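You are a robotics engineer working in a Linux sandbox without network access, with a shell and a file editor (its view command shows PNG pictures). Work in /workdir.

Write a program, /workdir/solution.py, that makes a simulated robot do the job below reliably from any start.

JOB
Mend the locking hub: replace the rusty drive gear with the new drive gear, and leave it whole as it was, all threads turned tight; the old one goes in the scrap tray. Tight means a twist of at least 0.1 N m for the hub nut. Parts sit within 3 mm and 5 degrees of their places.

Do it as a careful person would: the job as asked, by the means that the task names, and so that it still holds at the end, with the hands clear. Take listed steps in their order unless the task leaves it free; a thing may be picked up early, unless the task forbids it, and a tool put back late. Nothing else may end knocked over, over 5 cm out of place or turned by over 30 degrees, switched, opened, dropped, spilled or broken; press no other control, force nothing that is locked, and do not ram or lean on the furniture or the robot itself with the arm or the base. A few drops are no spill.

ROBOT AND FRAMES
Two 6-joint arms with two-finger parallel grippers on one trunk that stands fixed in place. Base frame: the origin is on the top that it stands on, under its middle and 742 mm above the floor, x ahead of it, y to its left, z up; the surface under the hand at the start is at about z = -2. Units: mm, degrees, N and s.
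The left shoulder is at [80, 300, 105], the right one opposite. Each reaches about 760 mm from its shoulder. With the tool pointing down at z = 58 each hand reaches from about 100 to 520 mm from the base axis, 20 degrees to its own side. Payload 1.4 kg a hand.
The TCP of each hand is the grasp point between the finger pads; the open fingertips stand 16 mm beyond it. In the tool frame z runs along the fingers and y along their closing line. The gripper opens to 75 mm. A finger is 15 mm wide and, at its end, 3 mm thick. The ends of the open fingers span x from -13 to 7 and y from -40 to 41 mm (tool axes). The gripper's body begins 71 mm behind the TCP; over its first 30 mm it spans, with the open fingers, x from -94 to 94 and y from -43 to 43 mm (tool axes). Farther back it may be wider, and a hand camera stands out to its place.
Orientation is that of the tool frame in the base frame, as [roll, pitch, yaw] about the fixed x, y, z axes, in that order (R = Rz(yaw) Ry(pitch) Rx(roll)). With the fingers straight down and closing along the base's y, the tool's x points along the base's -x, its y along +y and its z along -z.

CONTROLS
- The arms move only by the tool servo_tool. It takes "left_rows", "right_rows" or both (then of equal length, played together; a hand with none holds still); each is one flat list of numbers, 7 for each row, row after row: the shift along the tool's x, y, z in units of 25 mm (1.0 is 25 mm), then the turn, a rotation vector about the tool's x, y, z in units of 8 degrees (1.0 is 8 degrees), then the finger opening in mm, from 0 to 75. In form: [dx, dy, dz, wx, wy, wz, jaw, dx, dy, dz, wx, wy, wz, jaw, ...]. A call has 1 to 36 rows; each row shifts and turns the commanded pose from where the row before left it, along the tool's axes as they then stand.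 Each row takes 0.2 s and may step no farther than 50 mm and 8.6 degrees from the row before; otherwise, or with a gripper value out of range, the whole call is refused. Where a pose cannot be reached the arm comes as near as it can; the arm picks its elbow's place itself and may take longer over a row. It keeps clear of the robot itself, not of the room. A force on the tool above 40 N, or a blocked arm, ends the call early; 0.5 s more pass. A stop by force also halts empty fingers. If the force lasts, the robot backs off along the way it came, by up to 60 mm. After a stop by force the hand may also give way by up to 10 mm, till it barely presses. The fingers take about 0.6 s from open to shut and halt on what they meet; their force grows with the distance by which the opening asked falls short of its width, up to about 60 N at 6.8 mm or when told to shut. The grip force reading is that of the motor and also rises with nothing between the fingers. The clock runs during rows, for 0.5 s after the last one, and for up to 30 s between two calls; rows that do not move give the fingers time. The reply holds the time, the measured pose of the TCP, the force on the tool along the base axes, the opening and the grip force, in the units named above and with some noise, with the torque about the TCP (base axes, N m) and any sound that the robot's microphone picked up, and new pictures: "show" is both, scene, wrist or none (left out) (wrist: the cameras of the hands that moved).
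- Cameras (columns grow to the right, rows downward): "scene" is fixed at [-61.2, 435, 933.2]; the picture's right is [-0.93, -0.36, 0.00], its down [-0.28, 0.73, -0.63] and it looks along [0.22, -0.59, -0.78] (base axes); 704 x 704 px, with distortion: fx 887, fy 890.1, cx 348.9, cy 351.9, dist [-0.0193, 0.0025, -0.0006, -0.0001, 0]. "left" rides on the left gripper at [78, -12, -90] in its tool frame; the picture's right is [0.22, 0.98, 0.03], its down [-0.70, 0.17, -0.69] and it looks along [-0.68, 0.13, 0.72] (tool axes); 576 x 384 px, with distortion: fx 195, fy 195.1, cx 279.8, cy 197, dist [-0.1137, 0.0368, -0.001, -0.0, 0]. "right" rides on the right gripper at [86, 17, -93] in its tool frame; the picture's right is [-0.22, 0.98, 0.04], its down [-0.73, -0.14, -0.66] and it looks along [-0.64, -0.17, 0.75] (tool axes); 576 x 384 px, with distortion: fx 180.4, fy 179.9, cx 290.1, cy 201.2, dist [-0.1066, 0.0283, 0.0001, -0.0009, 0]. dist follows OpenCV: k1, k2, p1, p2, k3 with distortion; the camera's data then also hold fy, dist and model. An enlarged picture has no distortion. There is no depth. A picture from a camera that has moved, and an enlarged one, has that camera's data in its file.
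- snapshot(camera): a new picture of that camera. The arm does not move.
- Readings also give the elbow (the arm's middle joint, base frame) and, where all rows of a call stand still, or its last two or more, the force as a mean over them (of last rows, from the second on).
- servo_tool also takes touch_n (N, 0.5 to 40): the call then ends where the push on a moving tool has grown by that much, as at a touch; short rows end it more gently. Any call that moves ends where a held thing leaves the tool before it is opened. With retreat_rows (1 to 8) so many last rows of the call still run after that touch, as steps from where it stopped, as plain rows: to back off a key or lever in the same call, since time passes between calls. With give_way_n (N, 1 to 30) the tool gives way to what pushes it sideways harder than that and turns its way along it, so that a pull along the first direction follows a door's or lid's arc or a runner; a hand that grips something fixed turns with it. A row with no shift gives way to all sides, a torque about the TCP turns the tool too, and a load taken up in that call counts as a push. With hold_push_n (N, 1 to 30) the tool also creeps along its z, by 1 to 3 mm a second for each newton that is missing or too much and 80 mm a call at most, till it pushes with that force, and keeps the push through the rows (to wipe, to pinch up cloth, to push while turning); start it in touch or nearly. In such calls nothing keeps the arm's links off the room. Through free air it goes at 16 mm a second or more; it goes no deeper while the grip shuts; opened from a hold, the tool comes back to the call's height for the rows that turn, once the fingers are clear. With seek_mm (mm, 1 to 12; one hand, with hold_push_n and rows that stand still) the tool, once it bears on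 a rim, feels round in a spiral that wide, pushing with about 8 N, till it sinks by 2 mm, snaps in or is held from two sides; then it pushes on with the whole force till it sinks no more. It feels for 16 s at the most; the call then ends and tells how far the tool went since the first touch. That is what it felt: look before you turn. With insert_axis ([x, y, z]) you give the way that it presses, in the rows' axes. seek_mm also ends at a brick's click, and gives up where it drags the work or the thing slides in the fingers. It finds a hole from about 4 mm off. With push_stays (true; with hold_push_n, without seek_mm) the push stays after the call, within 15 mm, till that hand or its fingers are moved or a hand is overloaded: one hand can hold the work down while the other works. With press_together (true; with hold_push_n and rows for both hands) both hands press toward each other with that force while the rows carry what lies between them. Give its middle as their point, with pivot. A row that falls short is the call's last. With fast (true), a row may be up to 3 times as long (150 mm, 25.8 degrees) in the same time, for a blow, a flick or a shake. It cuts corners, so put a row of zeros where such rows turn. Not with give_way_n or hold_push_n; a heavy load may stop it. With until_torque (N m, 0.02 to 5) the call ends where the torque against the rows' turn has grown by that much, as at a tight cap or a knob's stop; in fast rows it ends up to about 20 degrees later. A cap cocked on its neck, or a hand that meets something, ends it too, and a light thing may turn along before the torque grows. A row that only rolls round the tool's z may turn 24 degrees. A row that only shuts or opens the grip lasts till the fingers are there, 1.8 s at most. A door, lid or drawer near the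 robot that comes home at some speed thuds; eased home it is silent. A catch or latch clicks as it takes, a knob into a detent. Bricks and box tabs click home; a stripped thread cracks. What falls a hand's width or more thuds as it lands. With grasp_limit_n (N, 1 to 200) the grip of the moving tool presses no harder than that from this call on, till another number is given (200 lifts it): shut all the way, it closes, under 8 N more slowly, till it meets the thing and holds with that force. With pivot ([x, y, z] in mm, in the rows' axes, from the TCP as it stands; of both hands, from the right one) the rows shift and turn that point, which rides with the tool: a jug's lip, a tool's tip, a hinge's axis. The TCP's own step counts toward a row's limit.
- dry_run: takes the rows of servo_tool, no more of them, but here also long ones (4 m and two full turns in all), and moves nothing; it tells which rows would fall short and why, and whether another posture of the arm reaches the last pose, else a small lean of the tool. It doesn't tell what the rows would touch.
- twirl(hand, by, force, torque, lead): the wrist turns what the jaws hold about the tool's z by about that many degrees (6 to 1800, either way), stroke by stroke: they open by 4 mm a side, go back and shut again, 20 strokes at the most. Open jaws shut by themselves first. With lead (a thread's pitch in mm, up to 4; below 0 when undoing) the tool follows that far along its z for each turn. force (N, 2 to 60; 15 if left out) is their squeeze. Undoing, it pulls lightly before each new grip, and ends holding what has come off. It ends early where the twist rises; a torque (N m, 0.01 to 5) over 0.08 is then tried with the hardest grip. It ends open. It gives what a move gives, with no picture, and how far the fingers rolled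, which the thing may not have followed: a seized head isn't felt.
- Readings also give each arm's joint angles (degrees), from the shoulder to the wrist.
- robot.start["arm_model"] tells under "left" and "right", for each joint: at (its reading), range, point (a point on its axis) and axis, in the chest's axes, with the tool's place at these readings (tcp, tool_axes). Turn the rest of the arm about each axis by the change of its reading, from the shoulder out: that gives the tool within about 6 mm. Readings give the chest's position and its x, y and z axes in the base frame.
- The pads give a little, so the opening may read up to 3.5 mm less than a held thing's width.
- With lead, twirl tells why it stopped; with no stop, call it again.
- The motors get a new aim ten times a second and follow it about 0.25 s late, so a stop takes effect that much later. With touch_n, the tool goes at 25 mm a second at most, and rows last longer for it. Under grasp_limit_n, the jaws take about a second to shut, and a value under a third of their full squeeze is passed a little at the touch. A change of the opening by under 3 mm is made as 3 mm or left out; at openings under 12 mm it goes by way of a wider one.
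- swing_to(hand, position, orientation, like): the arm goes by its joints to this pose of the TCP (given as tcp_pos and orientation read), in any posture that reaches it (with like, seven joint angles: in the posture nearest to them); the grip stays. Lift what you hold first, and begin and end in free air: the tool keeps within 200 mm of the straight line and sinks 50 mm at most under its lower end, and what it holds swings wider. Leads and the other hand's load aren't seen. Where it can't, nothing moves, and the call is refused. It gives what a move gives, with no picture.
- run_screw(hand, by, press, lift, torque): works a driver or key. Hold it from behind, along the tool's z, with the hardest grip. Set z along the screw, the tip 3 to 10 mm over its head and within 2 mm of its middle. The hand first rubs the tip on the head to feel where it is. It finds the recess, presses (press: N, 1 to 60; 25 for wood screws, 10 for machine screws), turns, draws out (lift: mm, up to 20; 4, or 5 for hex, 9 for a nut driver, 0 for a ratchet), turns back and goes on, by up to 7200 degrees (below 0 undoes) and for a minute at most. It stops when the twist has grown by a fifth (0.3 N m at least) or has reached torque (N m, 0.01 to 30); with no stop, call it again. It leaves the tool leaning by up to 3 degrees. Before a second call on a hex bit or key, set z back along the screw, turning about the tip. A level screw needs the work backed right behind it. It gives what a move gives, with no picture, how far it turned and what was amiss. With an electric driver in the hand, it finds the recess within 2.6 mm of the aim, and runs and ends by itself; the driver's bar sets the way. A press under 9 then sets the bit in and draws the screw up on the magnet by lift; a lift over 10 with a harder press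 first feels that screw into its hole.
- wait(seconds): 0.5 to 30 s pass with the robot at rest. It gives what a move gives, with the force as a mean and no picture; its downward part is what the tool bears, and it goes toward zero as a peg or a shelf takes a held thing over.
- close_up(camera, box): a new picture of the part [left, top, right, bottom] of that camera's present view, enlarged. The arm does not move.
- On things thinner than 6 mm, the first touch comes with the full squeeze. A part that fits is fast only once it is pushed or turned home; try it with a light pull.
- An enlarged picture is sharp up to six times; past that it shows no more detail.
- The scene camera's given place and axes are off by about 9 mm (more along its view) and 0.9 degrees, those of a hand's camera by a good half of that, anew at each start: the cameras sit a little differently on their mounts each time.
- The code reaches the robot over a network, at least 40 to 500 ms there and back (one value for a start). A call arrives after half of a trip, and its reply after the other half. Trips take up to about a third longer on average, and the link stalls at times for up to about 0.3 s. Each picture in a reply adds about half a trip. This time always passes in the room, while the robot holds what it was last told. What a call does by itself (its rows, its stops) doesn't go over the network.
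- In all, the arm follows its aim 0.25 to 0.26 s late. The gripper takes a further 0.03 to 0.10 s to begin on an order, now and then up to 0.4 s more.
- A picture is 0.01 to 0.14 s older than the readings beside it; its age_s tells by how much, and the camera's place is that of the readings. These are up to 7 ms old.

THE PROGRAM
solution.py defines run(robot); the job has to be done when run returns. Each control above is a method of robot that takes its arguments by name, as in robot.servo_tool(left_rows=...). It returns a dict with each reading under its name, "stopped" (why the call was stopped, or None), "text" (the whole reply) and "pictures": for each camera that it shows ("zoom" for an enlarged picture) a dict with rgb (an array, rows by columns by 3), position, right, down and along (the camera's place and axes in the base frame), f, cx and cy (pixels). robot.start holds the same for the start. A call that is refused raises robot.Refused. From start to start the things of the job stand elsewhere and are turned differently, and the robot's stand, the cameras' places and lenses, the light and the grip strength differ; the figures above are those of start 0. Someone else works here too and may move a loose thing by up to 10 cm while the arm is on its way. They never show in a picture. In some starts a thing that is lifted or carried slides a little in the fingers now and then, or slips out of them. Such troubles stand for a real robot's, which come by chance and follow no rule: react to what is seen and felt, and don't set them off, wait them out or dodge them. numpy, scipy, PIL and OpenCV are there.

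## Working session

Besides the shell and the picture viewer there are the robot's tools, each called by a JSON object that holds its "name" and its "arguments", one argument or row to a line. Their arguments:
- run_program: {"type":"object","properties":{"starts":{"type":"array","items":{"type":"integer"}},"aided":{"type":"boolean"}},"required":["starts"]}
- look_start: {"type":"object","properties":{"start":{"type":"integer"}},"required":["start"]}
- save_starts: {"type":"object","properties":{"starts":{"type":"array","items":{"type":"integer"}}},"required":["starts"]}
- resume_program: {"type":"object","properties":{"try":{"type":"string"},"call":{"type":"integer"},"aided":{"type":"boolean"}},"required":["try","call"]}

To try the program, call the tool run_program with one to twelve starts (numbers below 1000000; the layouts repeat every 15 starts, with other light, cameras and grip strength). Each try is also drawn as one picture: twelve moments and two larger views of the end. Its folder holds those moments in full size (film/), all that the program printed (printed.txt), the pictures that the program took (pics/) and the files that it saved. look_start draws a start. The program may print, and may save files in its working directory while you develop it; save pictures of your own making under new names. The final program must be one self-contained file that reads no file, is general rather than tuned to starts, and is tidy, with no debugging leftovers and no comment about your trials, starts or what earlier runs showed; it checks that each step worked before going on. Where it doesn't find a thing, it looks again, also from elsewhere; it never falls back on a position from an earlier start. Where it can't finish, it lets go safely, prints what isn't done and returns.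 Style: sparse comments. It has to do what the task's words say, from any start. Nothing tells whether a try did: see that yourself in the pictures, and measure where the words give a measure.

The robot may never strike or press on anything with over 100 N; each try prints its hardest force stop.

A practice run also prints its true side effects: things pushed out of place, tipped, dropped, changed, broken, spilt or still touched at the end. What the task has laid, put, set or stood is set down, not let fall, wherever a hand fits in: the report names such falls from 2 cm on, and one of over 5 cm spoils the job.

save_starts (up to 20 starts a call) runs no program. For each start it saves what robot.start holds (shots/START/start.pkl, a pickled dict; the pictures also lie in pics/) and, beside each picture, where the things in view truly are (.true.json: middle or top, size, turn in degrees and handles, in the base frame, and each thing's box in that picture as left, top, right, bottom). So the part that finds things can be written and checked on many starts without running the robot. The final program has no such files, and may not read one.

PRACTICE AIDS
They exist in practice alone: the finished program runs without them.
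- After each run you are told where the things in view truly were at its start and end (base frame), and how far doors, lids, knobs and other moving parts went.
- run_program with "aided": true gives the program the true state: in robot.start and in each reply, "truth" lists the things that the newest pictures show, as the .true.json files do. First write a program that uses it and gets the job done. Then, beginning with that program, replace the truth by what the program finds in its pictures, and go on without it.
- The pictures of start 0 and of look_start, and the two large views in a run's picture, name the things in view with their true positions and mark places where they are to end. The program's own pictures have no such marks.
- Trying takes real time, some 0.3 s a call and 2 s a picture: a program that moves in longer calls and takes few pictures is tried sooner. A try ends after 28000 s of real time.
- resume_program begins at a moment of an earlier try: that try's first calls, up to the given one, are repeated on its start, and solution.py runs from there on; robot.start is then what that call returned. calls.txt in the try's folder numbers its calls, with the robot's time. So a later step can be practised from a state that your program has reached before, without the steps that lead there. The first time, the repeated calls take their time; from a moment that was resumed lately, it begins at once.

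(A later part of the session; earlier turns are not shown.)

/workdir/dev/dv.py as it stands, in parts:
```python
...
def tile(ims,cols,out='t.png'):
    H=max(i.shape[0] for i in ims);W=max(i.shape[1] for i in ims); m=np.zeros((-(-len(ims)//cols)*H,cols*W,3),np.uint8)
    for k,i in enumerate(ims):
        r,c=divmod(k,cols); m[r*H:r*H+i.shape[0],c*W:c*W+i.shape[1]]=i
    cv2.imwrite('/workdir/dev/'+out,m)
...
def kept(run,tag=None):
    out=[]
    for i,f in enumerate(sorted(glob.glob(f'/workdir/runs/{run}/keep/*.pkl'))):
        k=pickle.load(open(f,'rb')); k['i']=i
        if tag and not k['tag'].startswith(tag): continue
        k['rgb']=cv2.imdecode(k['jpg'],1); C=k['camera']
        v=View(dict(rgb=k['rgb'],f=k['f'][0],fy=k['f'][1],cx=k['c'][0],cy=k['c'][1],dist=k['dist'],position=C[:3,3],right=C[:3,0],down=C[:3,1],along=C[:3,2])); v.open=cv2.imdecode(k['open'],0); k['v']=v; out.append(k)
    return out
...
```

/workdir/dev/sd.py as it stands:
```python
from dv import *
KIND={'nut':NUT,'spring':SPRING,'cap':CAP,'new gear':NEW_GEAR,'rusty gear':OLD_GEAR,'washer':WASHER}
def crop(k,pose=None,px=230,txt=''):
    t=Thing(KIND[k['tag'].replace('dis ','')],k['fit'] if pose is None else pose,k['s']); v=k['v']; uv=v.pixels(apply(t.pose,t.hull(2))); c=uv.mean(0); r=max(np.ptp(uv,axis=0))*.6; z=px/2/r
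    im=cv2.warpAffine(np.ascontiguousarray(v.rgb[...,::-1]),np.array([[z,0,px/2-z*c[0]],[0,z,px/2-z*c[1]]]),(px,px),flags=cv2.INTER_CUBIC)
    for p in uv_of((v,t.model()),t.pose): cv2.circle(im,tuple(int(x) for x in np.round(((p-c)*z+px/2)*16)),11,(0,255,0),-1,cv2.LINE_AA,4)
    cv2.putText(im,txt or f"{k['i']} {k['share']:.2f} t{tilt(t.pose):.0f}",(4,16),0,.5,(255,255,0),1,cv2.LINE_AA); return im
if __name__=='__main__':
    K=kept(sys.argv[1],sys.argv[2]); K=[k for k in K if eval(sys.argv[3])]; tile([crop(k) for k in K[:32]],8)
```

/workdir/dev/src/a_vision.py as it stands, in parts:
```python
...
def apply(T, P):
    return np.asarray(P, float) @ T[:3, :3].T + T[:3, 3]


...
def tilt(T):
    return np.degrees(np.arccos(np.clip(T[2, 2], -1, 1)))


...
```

{"name": "run_program", "arguments": {
  "starts": [124,127,131],
  "aided": true
}}

```text
start 124: the program ran to its end; ended at 1218 s after 549 calls; force stops 0; side effects: lh cap on the floor; lh cap was dropped, not set down; picture: runs/045_start124/film.png
truly, at the start (base frame, mm): new drive gear middle [145.0, 40.0, 7.0], turned -103.0 degrees; hub cap middle [153.0, -127.0, 92.0], turned -95.0 degrees; hub nut middle [184.0, -130.0, 118.0], turned -153.0 degrees; hub nut middle [128.0, -90.0, 116.0], turned 78.0 degrees; hub nut middle [121.0, -159.0, 115.0], turned -95.0 degrees; scrap top [117.0, -516.0, 0.0], turned -86.0 degrees; leaflet middle [435.0, -210.0, 136.0], turned -93.0 degrees; brake cleaner can middle [557.0, 425.0, 96.0], turned -106.0 degrees; brake cleaner can cap middle [557.0, 425.0, 189.0], turned -106.0 degrees; scrap tray middle [117.0, -516.0, 10.0], turned -86.0 degrees; washer rest middle [273.0, 19.0, 10.0], turned -118.0 degrees; wheel studs box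 middle [429.0, -666.0, 21.0], turned -86.0 degrees; oxygen sensor box middle [791.0, 308.0, 25.0], turned 13.0 degrees
truly, at the end (base frame, mm): bronze washer middle [144.0, -126.0, 58.0], turned -94.0 degrees; new drive gear middle [145.0, 40.0, 7.0], turned -103.0 degrees; return spring middle [143.0, -126.0, 91.0], turned -98.0 degrees; hub cap middle [-854.0, -390.0, -707.0], turned 114.0 degrees; hub nut middle [268.0, -441.0, 2.0], turned -126.0 degrees; hub nut middle [254.0, -510.0, 2.0], turned 101.0 degrees; hub nut middle [252.0, -368.0, 2.0], turned 31.0 degrees; rusty drive gear middle [144.0, -126.0, 71.0], turned -67.0 degrees; scrap top [117.0, -516.0, 0.0], turned -86.0 degrees; scrap tray middle [117.0, -516.0, 10.0], turned -86.0 degrees; brake cleaner can cap middle [557.0, 425.0, 189.0], turned -106.0 degrees; leaflet middle [497.0, -207.0, 136.0], turned -93.0 degrees; brake cleaner can middle [557.0, 425.0, 96.0], turned -106.0 degrees; wheel studs box middle [429.0, -666.0, 21.0], turned -86.0 degrees; washer rest middle [273.0, 19.0, 10.0], turned -118.0 degrees
taking the spring out in set_down
    self.check_hold(arm)
    ~~~~~~~~~~~~~~~^^^^^
  File "solution.py", line 1558, in check_hold
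    raise Stuck(f"the {thing.name} stayed behind")
<run_path>.Stuck: the cap stayed behind

start 127: the program ran to its end; ended at 1356 s after 731 calls; force stops 0; side effects: none; picture: runs/045_start127/film.png
truly, at the start (base frame, mm): new drive gear middle [52.0, 112.0, 6.0], turned -116.0 degrees; hub cap middle [191.0, -65.0, 87.0], turned -90.0 degrees; hub nut middle [220.0, -65.0, 110.0], turned 106.0 degrees; hub nut middle [163.0, -32.0, 111.0], turned 30.0 degrees; hub nut middle [163.0, -98.0, 112.0], turned -115.0 degrees; scrap top [167.0, -488.0, -1.0], turned -96.0 degrees; leaflet middle [445.0, -171.0, 136.0], turned -102.0 degrees; brake cleaner can middle [554.0, 438.0, 92.0], turned -104.0 degrees; brake cleaner can cap middle [554.0, 438.0, 183.0], turned -104.0 degrees; washer rest middle [283.0, 98.0, 8.0], turned -116.0 degrees; scrap tray middle [167.0, -488.0, 8.0], turned -96.0 degrees; wheel studs box middle [536.0, -609.0, 21.0], turned -126.0 degrees; oxygen sensor box middle [797.0, 466.0, 26.0], turned 84.0 degrees
truly, at the end (base frame, mm): bronze washer middle [182.0, -65.0, 54.0], turned -90.0 degrees; new drive gear middle [52.0, 112.0, 6.0], turned -116.0 degrees; return spring middle [182.0, -65.0, 86.0], turned -90.0 degrees; hub cap middle [191.0, -65.0, 87.0], turned -90.0 degrees; hub nut middle [267.0, -226.0, 1.0], turned -112.0 degrees; hub nut middle [320.0, -450.0, 1.0], turned 58.0 degrees; hub nut middle [258.0, -284.0, 1.0], turned -126.0 degrees; rusty drive gear middle [182.0, -65.0, 67.0], turned -60.0 degrees; scrap top [169.0, -524.0, -1.0], turned -100.0 degrees; washer rest middle [283.0, 98.0, 8.0], turned -116.0 degrees; brake cleaner can cap middle [554.0, 438.0, 183.0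], turned -104.0 degrees; leaflet middle [467.0, -178.0, 136.0], turned -100.0 degrees; brake cleaner can middle [554.0, 438.0, 92.0], turned -104.0 degrees

start 131: the program ran to its end; ended at 1315 s after 625 calls; force stops 0; side effects: lh rest was pushed out of place; lh cap was dropped, not set down; picture: runs/045_start131/film.png
truly, at the start (base frame, mm): new drive gear middle [234.0, 269.0, 4.0], turned -85.0 degrees; hub cap middle [199.0, 136.0, 77.0], turned -99.0 degrees; hub nut middle [226.0, 132.0, 98.0], turned -142.0 degrees; hub nut middle [179.0, 170.0, 97.0], turned -99.0 degrees; hub nut middle [170.0, 111.0, 99.0], turned 58.0 degrees; scrap top [135.0, -133.0, -2.0], turned -110.0 degrees; washer rest middle [322.0, 268.0, 6.0], turned -73.0 degrees; wheel studs box middle [484.0, -395.0, 18.0], turned -66.0 degrees; leaflet middle [469.0, 136.0, 128.0], turned -101.0 degrees; headlamp bulb box middle [667.0, -396.0, 51.0], turned 118.0 degrees; scrap tray middle [135.0, -133.0, 9.0], turned -110.0 degrees; brake cleaner can middle [692.0, 583.0, 100.0], turned -131.0 degrees; brake cleaner can cap middle [692.0, 583.0, 200.0], turned -131.0 degrees
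truly, at the end (base frame, mm): new drive gear middle [185.0, 288.0, 4.0], turned -95.0 degrees; hub cap middle [199.0, 137.0, 77.0], turned -99.0 degrees; hub nut middle [301.0, 380.0, -1.0], turned -131.0 degrees; hub nut middle [266.0, 440.0, -1.0], turned -176.0 degrees; hub nut middle [218.0, 489.0, -1.0], turned -99.0 degrees; scrap top [135.0, -133.0, -2.0], turned -110.0 degrees; wheel studs box middle [484.0, -395.0, 18.0], turned -66.0 degrees; leaflet middle [495.0, 123.0, 128.0], turned -97.0 degrees; scrap tray middle [135.0, -133.0, 9.0], turned -110.0 degrees; washer rest middle [395.0, 348.0, 6.0], turned -106.0 degrees
```

```bash
cd /workdir/dev; for r in 124 127 131; do echo == $r; sed -n '/step 6 begins/,$p' ../runs/045_start$r/log.txt | grep -E 'DROP|FETCH|TROUBLE|discern|picked|lowered|INSTALL|!!' | sed -E 's/\[[^]]*\] (\[[^]]*\] [0-9.]+ \(.T)/\1/' | cut -c1-170; done
```

```text
== 124
picked cap 12.6 12.8
FETCHED cap
   #390 se r 22  t=830 p=205.6,-176.9,217.9 o=178.4,22.0,-129.6 F=0.1,0.6,-0.4 T=-0.02,-0.01,0.0 j=18.7 g=0.1 !!  heard: thud
DROP cap [ 211. -176.  182.] hub [ 142.91 -125.91    2.86] ('T', [356.0, -232.0, 24.0], 95.0, 90)
discern cap right 0.51 [ 352.17 -224.96   32.37] 90.12 ('T', [356.0, -232.0, 24.0], 95.0, 90)
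picked cap 20.4 21.33
lowered 1.45
discern cap right 0.51 [ 277.96 -656.01   40.81] 0.7 ('T', [289.0, -660.0, 33.0], -162.0, 0)
picked cap 12.6 12.8
FETCHED cap
   #435 se r 27  t=924 p=347.5,-497.7,118.2 o=177.5,21.2,139.4 F=0.1,-0.5,-0.3 T=0.03,0.01,-0.03 j=18.7 g=0.1 !!  heard: thud
DROP cap [ 345. -502.   82.] hub [ 142.91 -125.91    2.86] ('T', [407.0, -484.0, 24.0], 73.0, 90)
discern cap right 0.54 [ 403.02 -483.03   32.51] 90.2 ('T', [407.0, -484.0, 24.0], 73.0, 90)
picked cap 20.4 21.33
lowered 1.16
discern cap right 0.5 [ 273.86 -657.13   40.73] 0.83 ('T', [285.0, -661.0, 33.0], -166.0, 0)
picked cap 12.6 12.8
FETCHED cap
DROP cap [ 142. -125.  167.] hub [ 142.91 -125.91    2.86] ('T', [212.0, -139.0, 105.0], -106.0, 31)
discern cap right 0.25 [ 211.51 -107.81   97.8 ] 84.3 ('T', [212.0, -139.0, 105.0], -106.0, 31)
discern cap right 0.22 [ 305.65 -119.69   46.77] 131.14 ('T', [212.0, -139.0, 105.0], -106.0, 31)
discern cap right 0.43 [  78.4  -128.65  122.22] 90.45 ('T', [212.0, -139.0, 105.0], -106.0, 31)
discern cap right 0.26 [ 148.59 -125.59  101.56] 118.37 ('T', [212.0, -139.0, 105.0], -106.0, 31)
discern cap right 0.51 [ 203.62 -137.85  110.92] 30.53 ('T', [212.0, -139.0, 105.0], -106.0, 31)
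picked cap 12.6 14.84
discern cap right 0.35 [237.62 -90.18 174.31] 84.7 ('T', [216.0, -145.0, 176.0], -110.0, 26)
discern cap right 0.37 [ 48.68 294.57  76.15] 134.41 ('T', [173.0, 77.0, 76.0], -58.0, 33)
TROUBLE Stuck("a place is out of the arm's reach") [('fetch', 1645), ('bring', 1641), ('park', 1630), ('set_down', 1575), ('move', 846)]
FETCHED cap
discern cap right 0.35 [-123.83 -675.72   72.31] 84.46 ('T', [-154.0, -567.0, 275.0], -177.0, 25)
   #548 se r 1 grasp_=200 t=1213 p=-167.5,-551.9,327.7 o=-148.0,-23.3,161.1 F=0.6,-0.4,-1.3 T=0.02,-0.05,0.01 j=24.6 g=0.0 !!  heard: thud, thud
   #549 se r 21  t=1218 p=243.9,-392.2,198.4 o=-178.8,13.7,154.7 F=-0.1,0.7,0.1 T=-0.05,-0.02,-0.02 j=24.6 g=0.1 !!  heard: thud
== 127
picked cap 12.2 12.38
FETCHED cap
   #385 se r 24  t=746 p=258.4,-142.1,215.5 o=-178.7,23.2,-119.4 F=-0.3,-0.6,-0.1 T=0.02,0.02,0.0 j=18.4 g=0.0 !!  heard: thud
DROP cap [ 258. -146.  175.] hub [179.11 -66.67  -0.28] ('T', [243.0, -368.0, 35.0], 131.0, 90)
discern cap right 0.57 [ 354.57 -306.45   39.88] 89.45 ('T', [243.0, -368.0, 35.0], 131.0, 90)
discern cap right 0.46 [ 398.37 -307.07   26.79] 74.78 ('T', [243.0, -368.0, 35.0], 131.0, 90)
discern cap right 0.38 [117.98 -21.41  65.62] 88.4 ('T', [243.0, -368.0, 35.0], 131.0, 90)
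discern cap right 0.34 [151.01  20.04  54.41] 140.69 ('T', [243.0, -368.0, 35.0], 131.0, 90)
discern cap right 0.66 [ 227.68 -374.51   28.11] 91.06 ('T', [243.0, -368.0, 35.0], 131.0, 90)
picked cap 19.7 20.64
lowered -6.54
discern cap right 0.57 [ 360.39 -577.7    31.7 ] 1.39 ('T', [371.0, -578.0, 30.0], 140.0, 0)
picked cap 12.2 12.38
FETCHED cap
   #438 se r 20  t=848 p=270.6,-396.2,220.4 o=-179.8,19.5,156.0 F=-0.3,0.6,-0.8 T=0.02,-0.02,0.04 j=18.4 g=0.1 !!  heard: thud
DROP cap [ 264. -399.  181.] hub [179.11 -66.67  -0.28] ('T', [226.0, -359.0, 22.0], 122.0, 90)
discern cap right 0.64 [ 209.57 -358.99   28.33] 88.99 ('T', [226.0, -359.0, 22.0], 122.0, 90)
picked cap 19.7 20.64
lowered 6.45
discern cap right 0.61 [ 206.99 -653.53   35.87] 1.42 ('T', [232.0, -649.0, 30.0], -96.0, 0)
discern cap right 0.58 [ 116.92 -657.95   36.57] 1.3 ('T', [143.0, -657.0, 30.0], -95.0, 0)
picked cap 12.2 12.38
lowered 0.09
picked cap 33.0 33.02
FETCHED cap
   #521 se r 10  t=1011 p=189.3,23.9,301.6 o=-145.8,-2.1,-10.8 F=0.8,0.7,2.1 T=-0.01,0.03,0.03 j=38.8 g=0.2 !!  heard: thud
DROP cap [206.  33. 263.] hub [179.11 -66.67  -0.28] ('T', [214.0, 383.0, 35.0], 17.0, 90)
discern cap right 0.58 [215.1  381.58  32.68] 90.36 ('T', [214.0, 383.0, 35.0], 17.0, 90)
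picked cap 20.1 20.64
lowered -7.93
discern cap left 0.57 [310.66 279.22  28.87] 1.44 ('T', [316.0, 290.0, 30.0], 9.0, 0)
picked cap 12.2 12.38
lowered -1.15
picked cap 12.2 12.38
FETCHED cap
   #593 se r 10  t=1130 p=143.8,115.0,123.5 o=179.8,22.5,-101.1 F=0.3,0.2,-0.1 T=0.01,0.0,0.04 j=18.0 g=0.1 !!  heard: thud
DROP cap [150. 109.  80.] hub [179.11 -66.67  -0.28] ('T', [252.0, 274.0, 35.0], -27.0, 90)
discern cap right 0.73 [251.39 273.24  31.66] 90.4 ('T', [252.0, 274.0, 35.0], -27.0, 90)
picked cap 20.1 20.64
lowered -5.72
discern cap left 0.34 [324.55 225.19  42.94] 154.32 ('T', [318.0, 289.0, 30.0], 1.0, 0)
discern cap left 0.52 [  84.31 -460.95   51.02] 177.56 ('T', [318.0, 289.0, 30.0], 1.0, 0)
discern cap right 0.45 [ 363.26 -334.04   35.8 ] 84.83 ('T', [318.0, 289.0, 30.0], 1.0, 0)
discern cap right 0.26 [ 369.5  -305.87   27.11] 134.64 ('T', [318.0, 289.0, 30.0], 1.0, 0)
discern cap right 0.35 [ 357.67 -348.55   29.69] 96.81 ('T', [318.0, 289.0, 30.0], 1.0, 0)
discern cap right 0.43 [ 600.83 -329.29   37.2 ] 86.61 ('T', [318.0, 289.0, 30.0], 1.0, 0)
discern cap right 0.39 [ 545.39 -316.71   38.24] 161.62 ('T', [318.0, 289.0, 30.0], 1.0, 0)
discern cap right 0.69 [313.62 268.21  26.05] 1.54 ('T', [318.0, 289.0, 30.0], 1.0, 0)
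TROUBLE Stuck("the hand can't get at the cap") [('install', 1711), ('fetch', 1645), ('bring', 1640), ('pick', 1487)]
discern cap left 0.67 [312.31 281.77  27.79] 1.64 ('T', [318.0, 289.0, 30.0], 1.0, 0)
picked cap 12.2 12.38
lowered -0.53
picked cap 12.2 12.38
lowered -0.44
INSTALLED cap
== 131
picked cap 10.6 11.14
FETCHED cap
   #354 se l 18  t=760 p=257.5,244.6,207.3 o=179.5,20.3,138.8 F=-0.7,1.2,1.4 T=0.01,0.04,-0.01 j=16.7 g=0.1 !!  heard: thud
DROP cap [260. 247. 175.] hub [190.97 139.81  -0.21] ('T', [362.0, 397.0, 18.0], -137.0, 90)
discern cap left 0.48 [426.01 -48.91  38.49] 149.78 ('T', [362.0, 397.0, 18.0], -137.0, 90)
discern cap left 0.58 [352.69 396.41  25.97] 90.1 ('T', [362.0, 397.0, 18.0], -137.0, 90)
picked cap 17.5 18.56
lowered 0.5
discern cap left 0.26 [ 11.73 571.83  37.13] 83.01 ('T', [284.0, 577.0, 18.0], 33.0, 90)
discern cap left 0.32 [145.13 421.17  70.32] 90.75 ('T', [284.0, 577.0, 18.0], 33.0, 90)
discern cap left 0.66 [279.39 584.13  26.75] 88.17 ('T', [284.0, 577.0, 18.0], 33.0, 90)
picked cap 17.5 18.56
lowered 2.04
discern cap left 0.54 [301.37 572.19  34.5 ] 0.98 ('T', [300.0, 566.0, 26.0], 96.0, 0)
picked cap 10.6 11.14
FETCHED cap
   #425 se l 16  t=904 p=268.3,311.6,201.7 o=176.8,12.8,163.4 F=0.3,0.0,-1.0 T=-0.01,0.0,-0.03 j=16.7 g=0.1 !!  heard: thud
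DROP cap [262. 320. 169.] hub [190.97 139.81  -0.21] ('T', [332.0, 272.0, 26.0], -94.0, 0)
discern cap left 0.63 [321.08 280.09  27.82] 0.79 ('T', [332.0, 272.0, 26.0], -94.0, 0)
picked cap 29.3 29.69
lowered 0.48
picked cap 10.6 11.14
FETCHED cap
   #467 se l 14  t=983 p=342.0,307.6,276.2 o=151.8,10.8,101.1 F=0.5,0.2,0.7 T=-0.01,0.0,-0.03 j=16.7 g=0.0 !!  heard: thud, thud
DROP cap [355. 317. 248.] hub [190.97 139.81  -0.21] ('T', [184.0, 485.0, 26.0], -21.0, 0)
discern cap left 0.26 [394.39 -48.78  33.12] 149.74 ('T', [184.0, 485.0, 26.0], -21.0, 0)
discern cap left 0.22 [191.27 166.27  80.1 ] 136.69 ('T', [184.0, 485.0, 26.0], -21.0, 0)
discern cap left 0.34 [453.82 279.81  26.23] 71.42 ('T', [184.0, 485.0, 26.0], -21.0, 0)
discern cap left 0.24 [456.35 293.22  28.22] 86.93 ('T', [184.0, 485.0, 26.0], -21.0, 0)
discern cap left 0.35 [427.22 179.48  32.8 ] 72.65 ('T', [184.0, 485.0, 26.0], -21.0, 0)
discern cap left 0.33 [425.18 182.97  34.8 ] 72.66 ('T', [184.0, 485.0, 26.0], -21.0, 0)
discern cap left 0.22 [402.6  -16.26  34.79] 68.45 ('T', [184.0, 485.0, 26.0], -21.0, 0)
discern cap left 0.27 [ 250.94 -123.75   26.54] 90.82 ('T', [184.0, 485.0, 26.0], -21.0, 0)
discern cap left 0.2 [428.11 286.23  21.28] 89.45 ('T', [184.0, 485.0, 26.0], -21.0, 0)
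discern cap left 0.55 [176.18 477.57  30.73] 0.15 ('T', [184.0, 485.0, 26.0], -21.0, 0)
picked cap 10.6 11.14
FETCHED cap
DROP cap [280. 251. 176.] hub [190.97 139.81  -0.21] ('T', [370.0, 403.0, 31.0], -179.0, 8)
discern cap left 0.29 [222.58 168.9   74.23] 95.19 ('T', [370.0, 403.0, 31.0], -179.0, 8)
discern cap left 0.25 [473.81 298.01  25.36] 86.49 ('T', [370.0, 403.0, 31.0], -179.0, 8)
discern cap left 0.47 [437.08 -27.91  38.67] 150.95 ('T', [370.0, 403.0, 31.0], -179.0, 8)
discern cap left 0.34 [208.63 190.27  79.4 ] 94.29 ('T', [370.0, 403.0, 31.0], -179.0, 8)
discern cap left 0.37 [189.15 190.8  110.36] 94.27 ('T', [370.0, 403.0, 31.0], -179.0, 8)
discern cap left 0.43 [442.2  -30.62  33.55] 135.78 ('T', [370.0, 403.0, 31.0], -179.0, 8)
discern cap left 0.29 [425.39 -39.68  28.37] 160.44 ('T', [370.0, 403.0, 31.0], -179.0, 8)
discern cap left 0.36 [ 543.43 -254.96   30.7 ] 156.85 ('T', [370.0, 403.0, 31.0], -179.0, 8)
discern cap left 0.35 [218.7  187.93  75.28] 93.19 ('T', [370.0, 403.0, 31.0], -179.0, 8)
discern cap left 0.41 [454.41 -36.36  33.37] 136.9 ('T', [370.0, 403.0, 31.0], -179.0, 8)
discern cap left 0.29 [437.59 -41.68  31.38] 160.17 ('T', [370.0, 403.0, 31.0], -179.0, 8)
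discern cap left 0.36 [ 564.82 -258.59   31.73] 156.82 ('T', [370.0, 403.0, 31.0], -179.0, 8)
discern cap left 0.32 [225.01 188.23  71.28] 92.62 ('T', [370.0, 403.0, 31.0], -179.0, 8)
discern cap left 0.62 [363.84 411.41  32.27] 8.35 ('T', [370.0, 403.0, 31.0], -179.0, 8)
picked cap 0.0 11.14
TROUBLE Stuck('the fingers missed the cap') [('install', 1711), ('fetch', 1645), ('bring', 1640), ('pick', 1512)]
discern cap left 0.61 [375.26 434.87  29.7 ] 0.98 ('T', [381.0, 421.0, 26.0], -176.0, 0)
picked cap 10.6 11.14
lowered 0.16
picked cap 29.3 29.69
lowered 0.11
INSTALLED cap
```

```bash
cd /workdir/dev; cat > c8.py <<'E'
from sd import *
ims=[]
for run in sorted(os.listdir('../runs')):
    if run[:3]!=sys.argv[1]: continue
    for k in kept(run):
        if k['tag'] not in('dis cap','cap'): continue
        tr=[t for t in k['truth'] if t['name']=='hub cap']; mid=apply(k['fit'],(0,0,34))
        wrong=not tr or norm(mid-tr[0]['centre'])>35 or abs(tilt(k['fit'])-tr[0]['tilt'])>8
        if (wrong and k['share']>.36) or (k['tag']=='cap' and k['share']<.35): ims.append(crop(k,txt=f"{run[9:]} {k['i']} {k['tag'][:3]} {k['share']:.2f} t{tilt(k['fit']):.0f}"))
print(len(ims)); tile(ims[:40],8)
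E
python3 c8.py 045
```

```text
35
```

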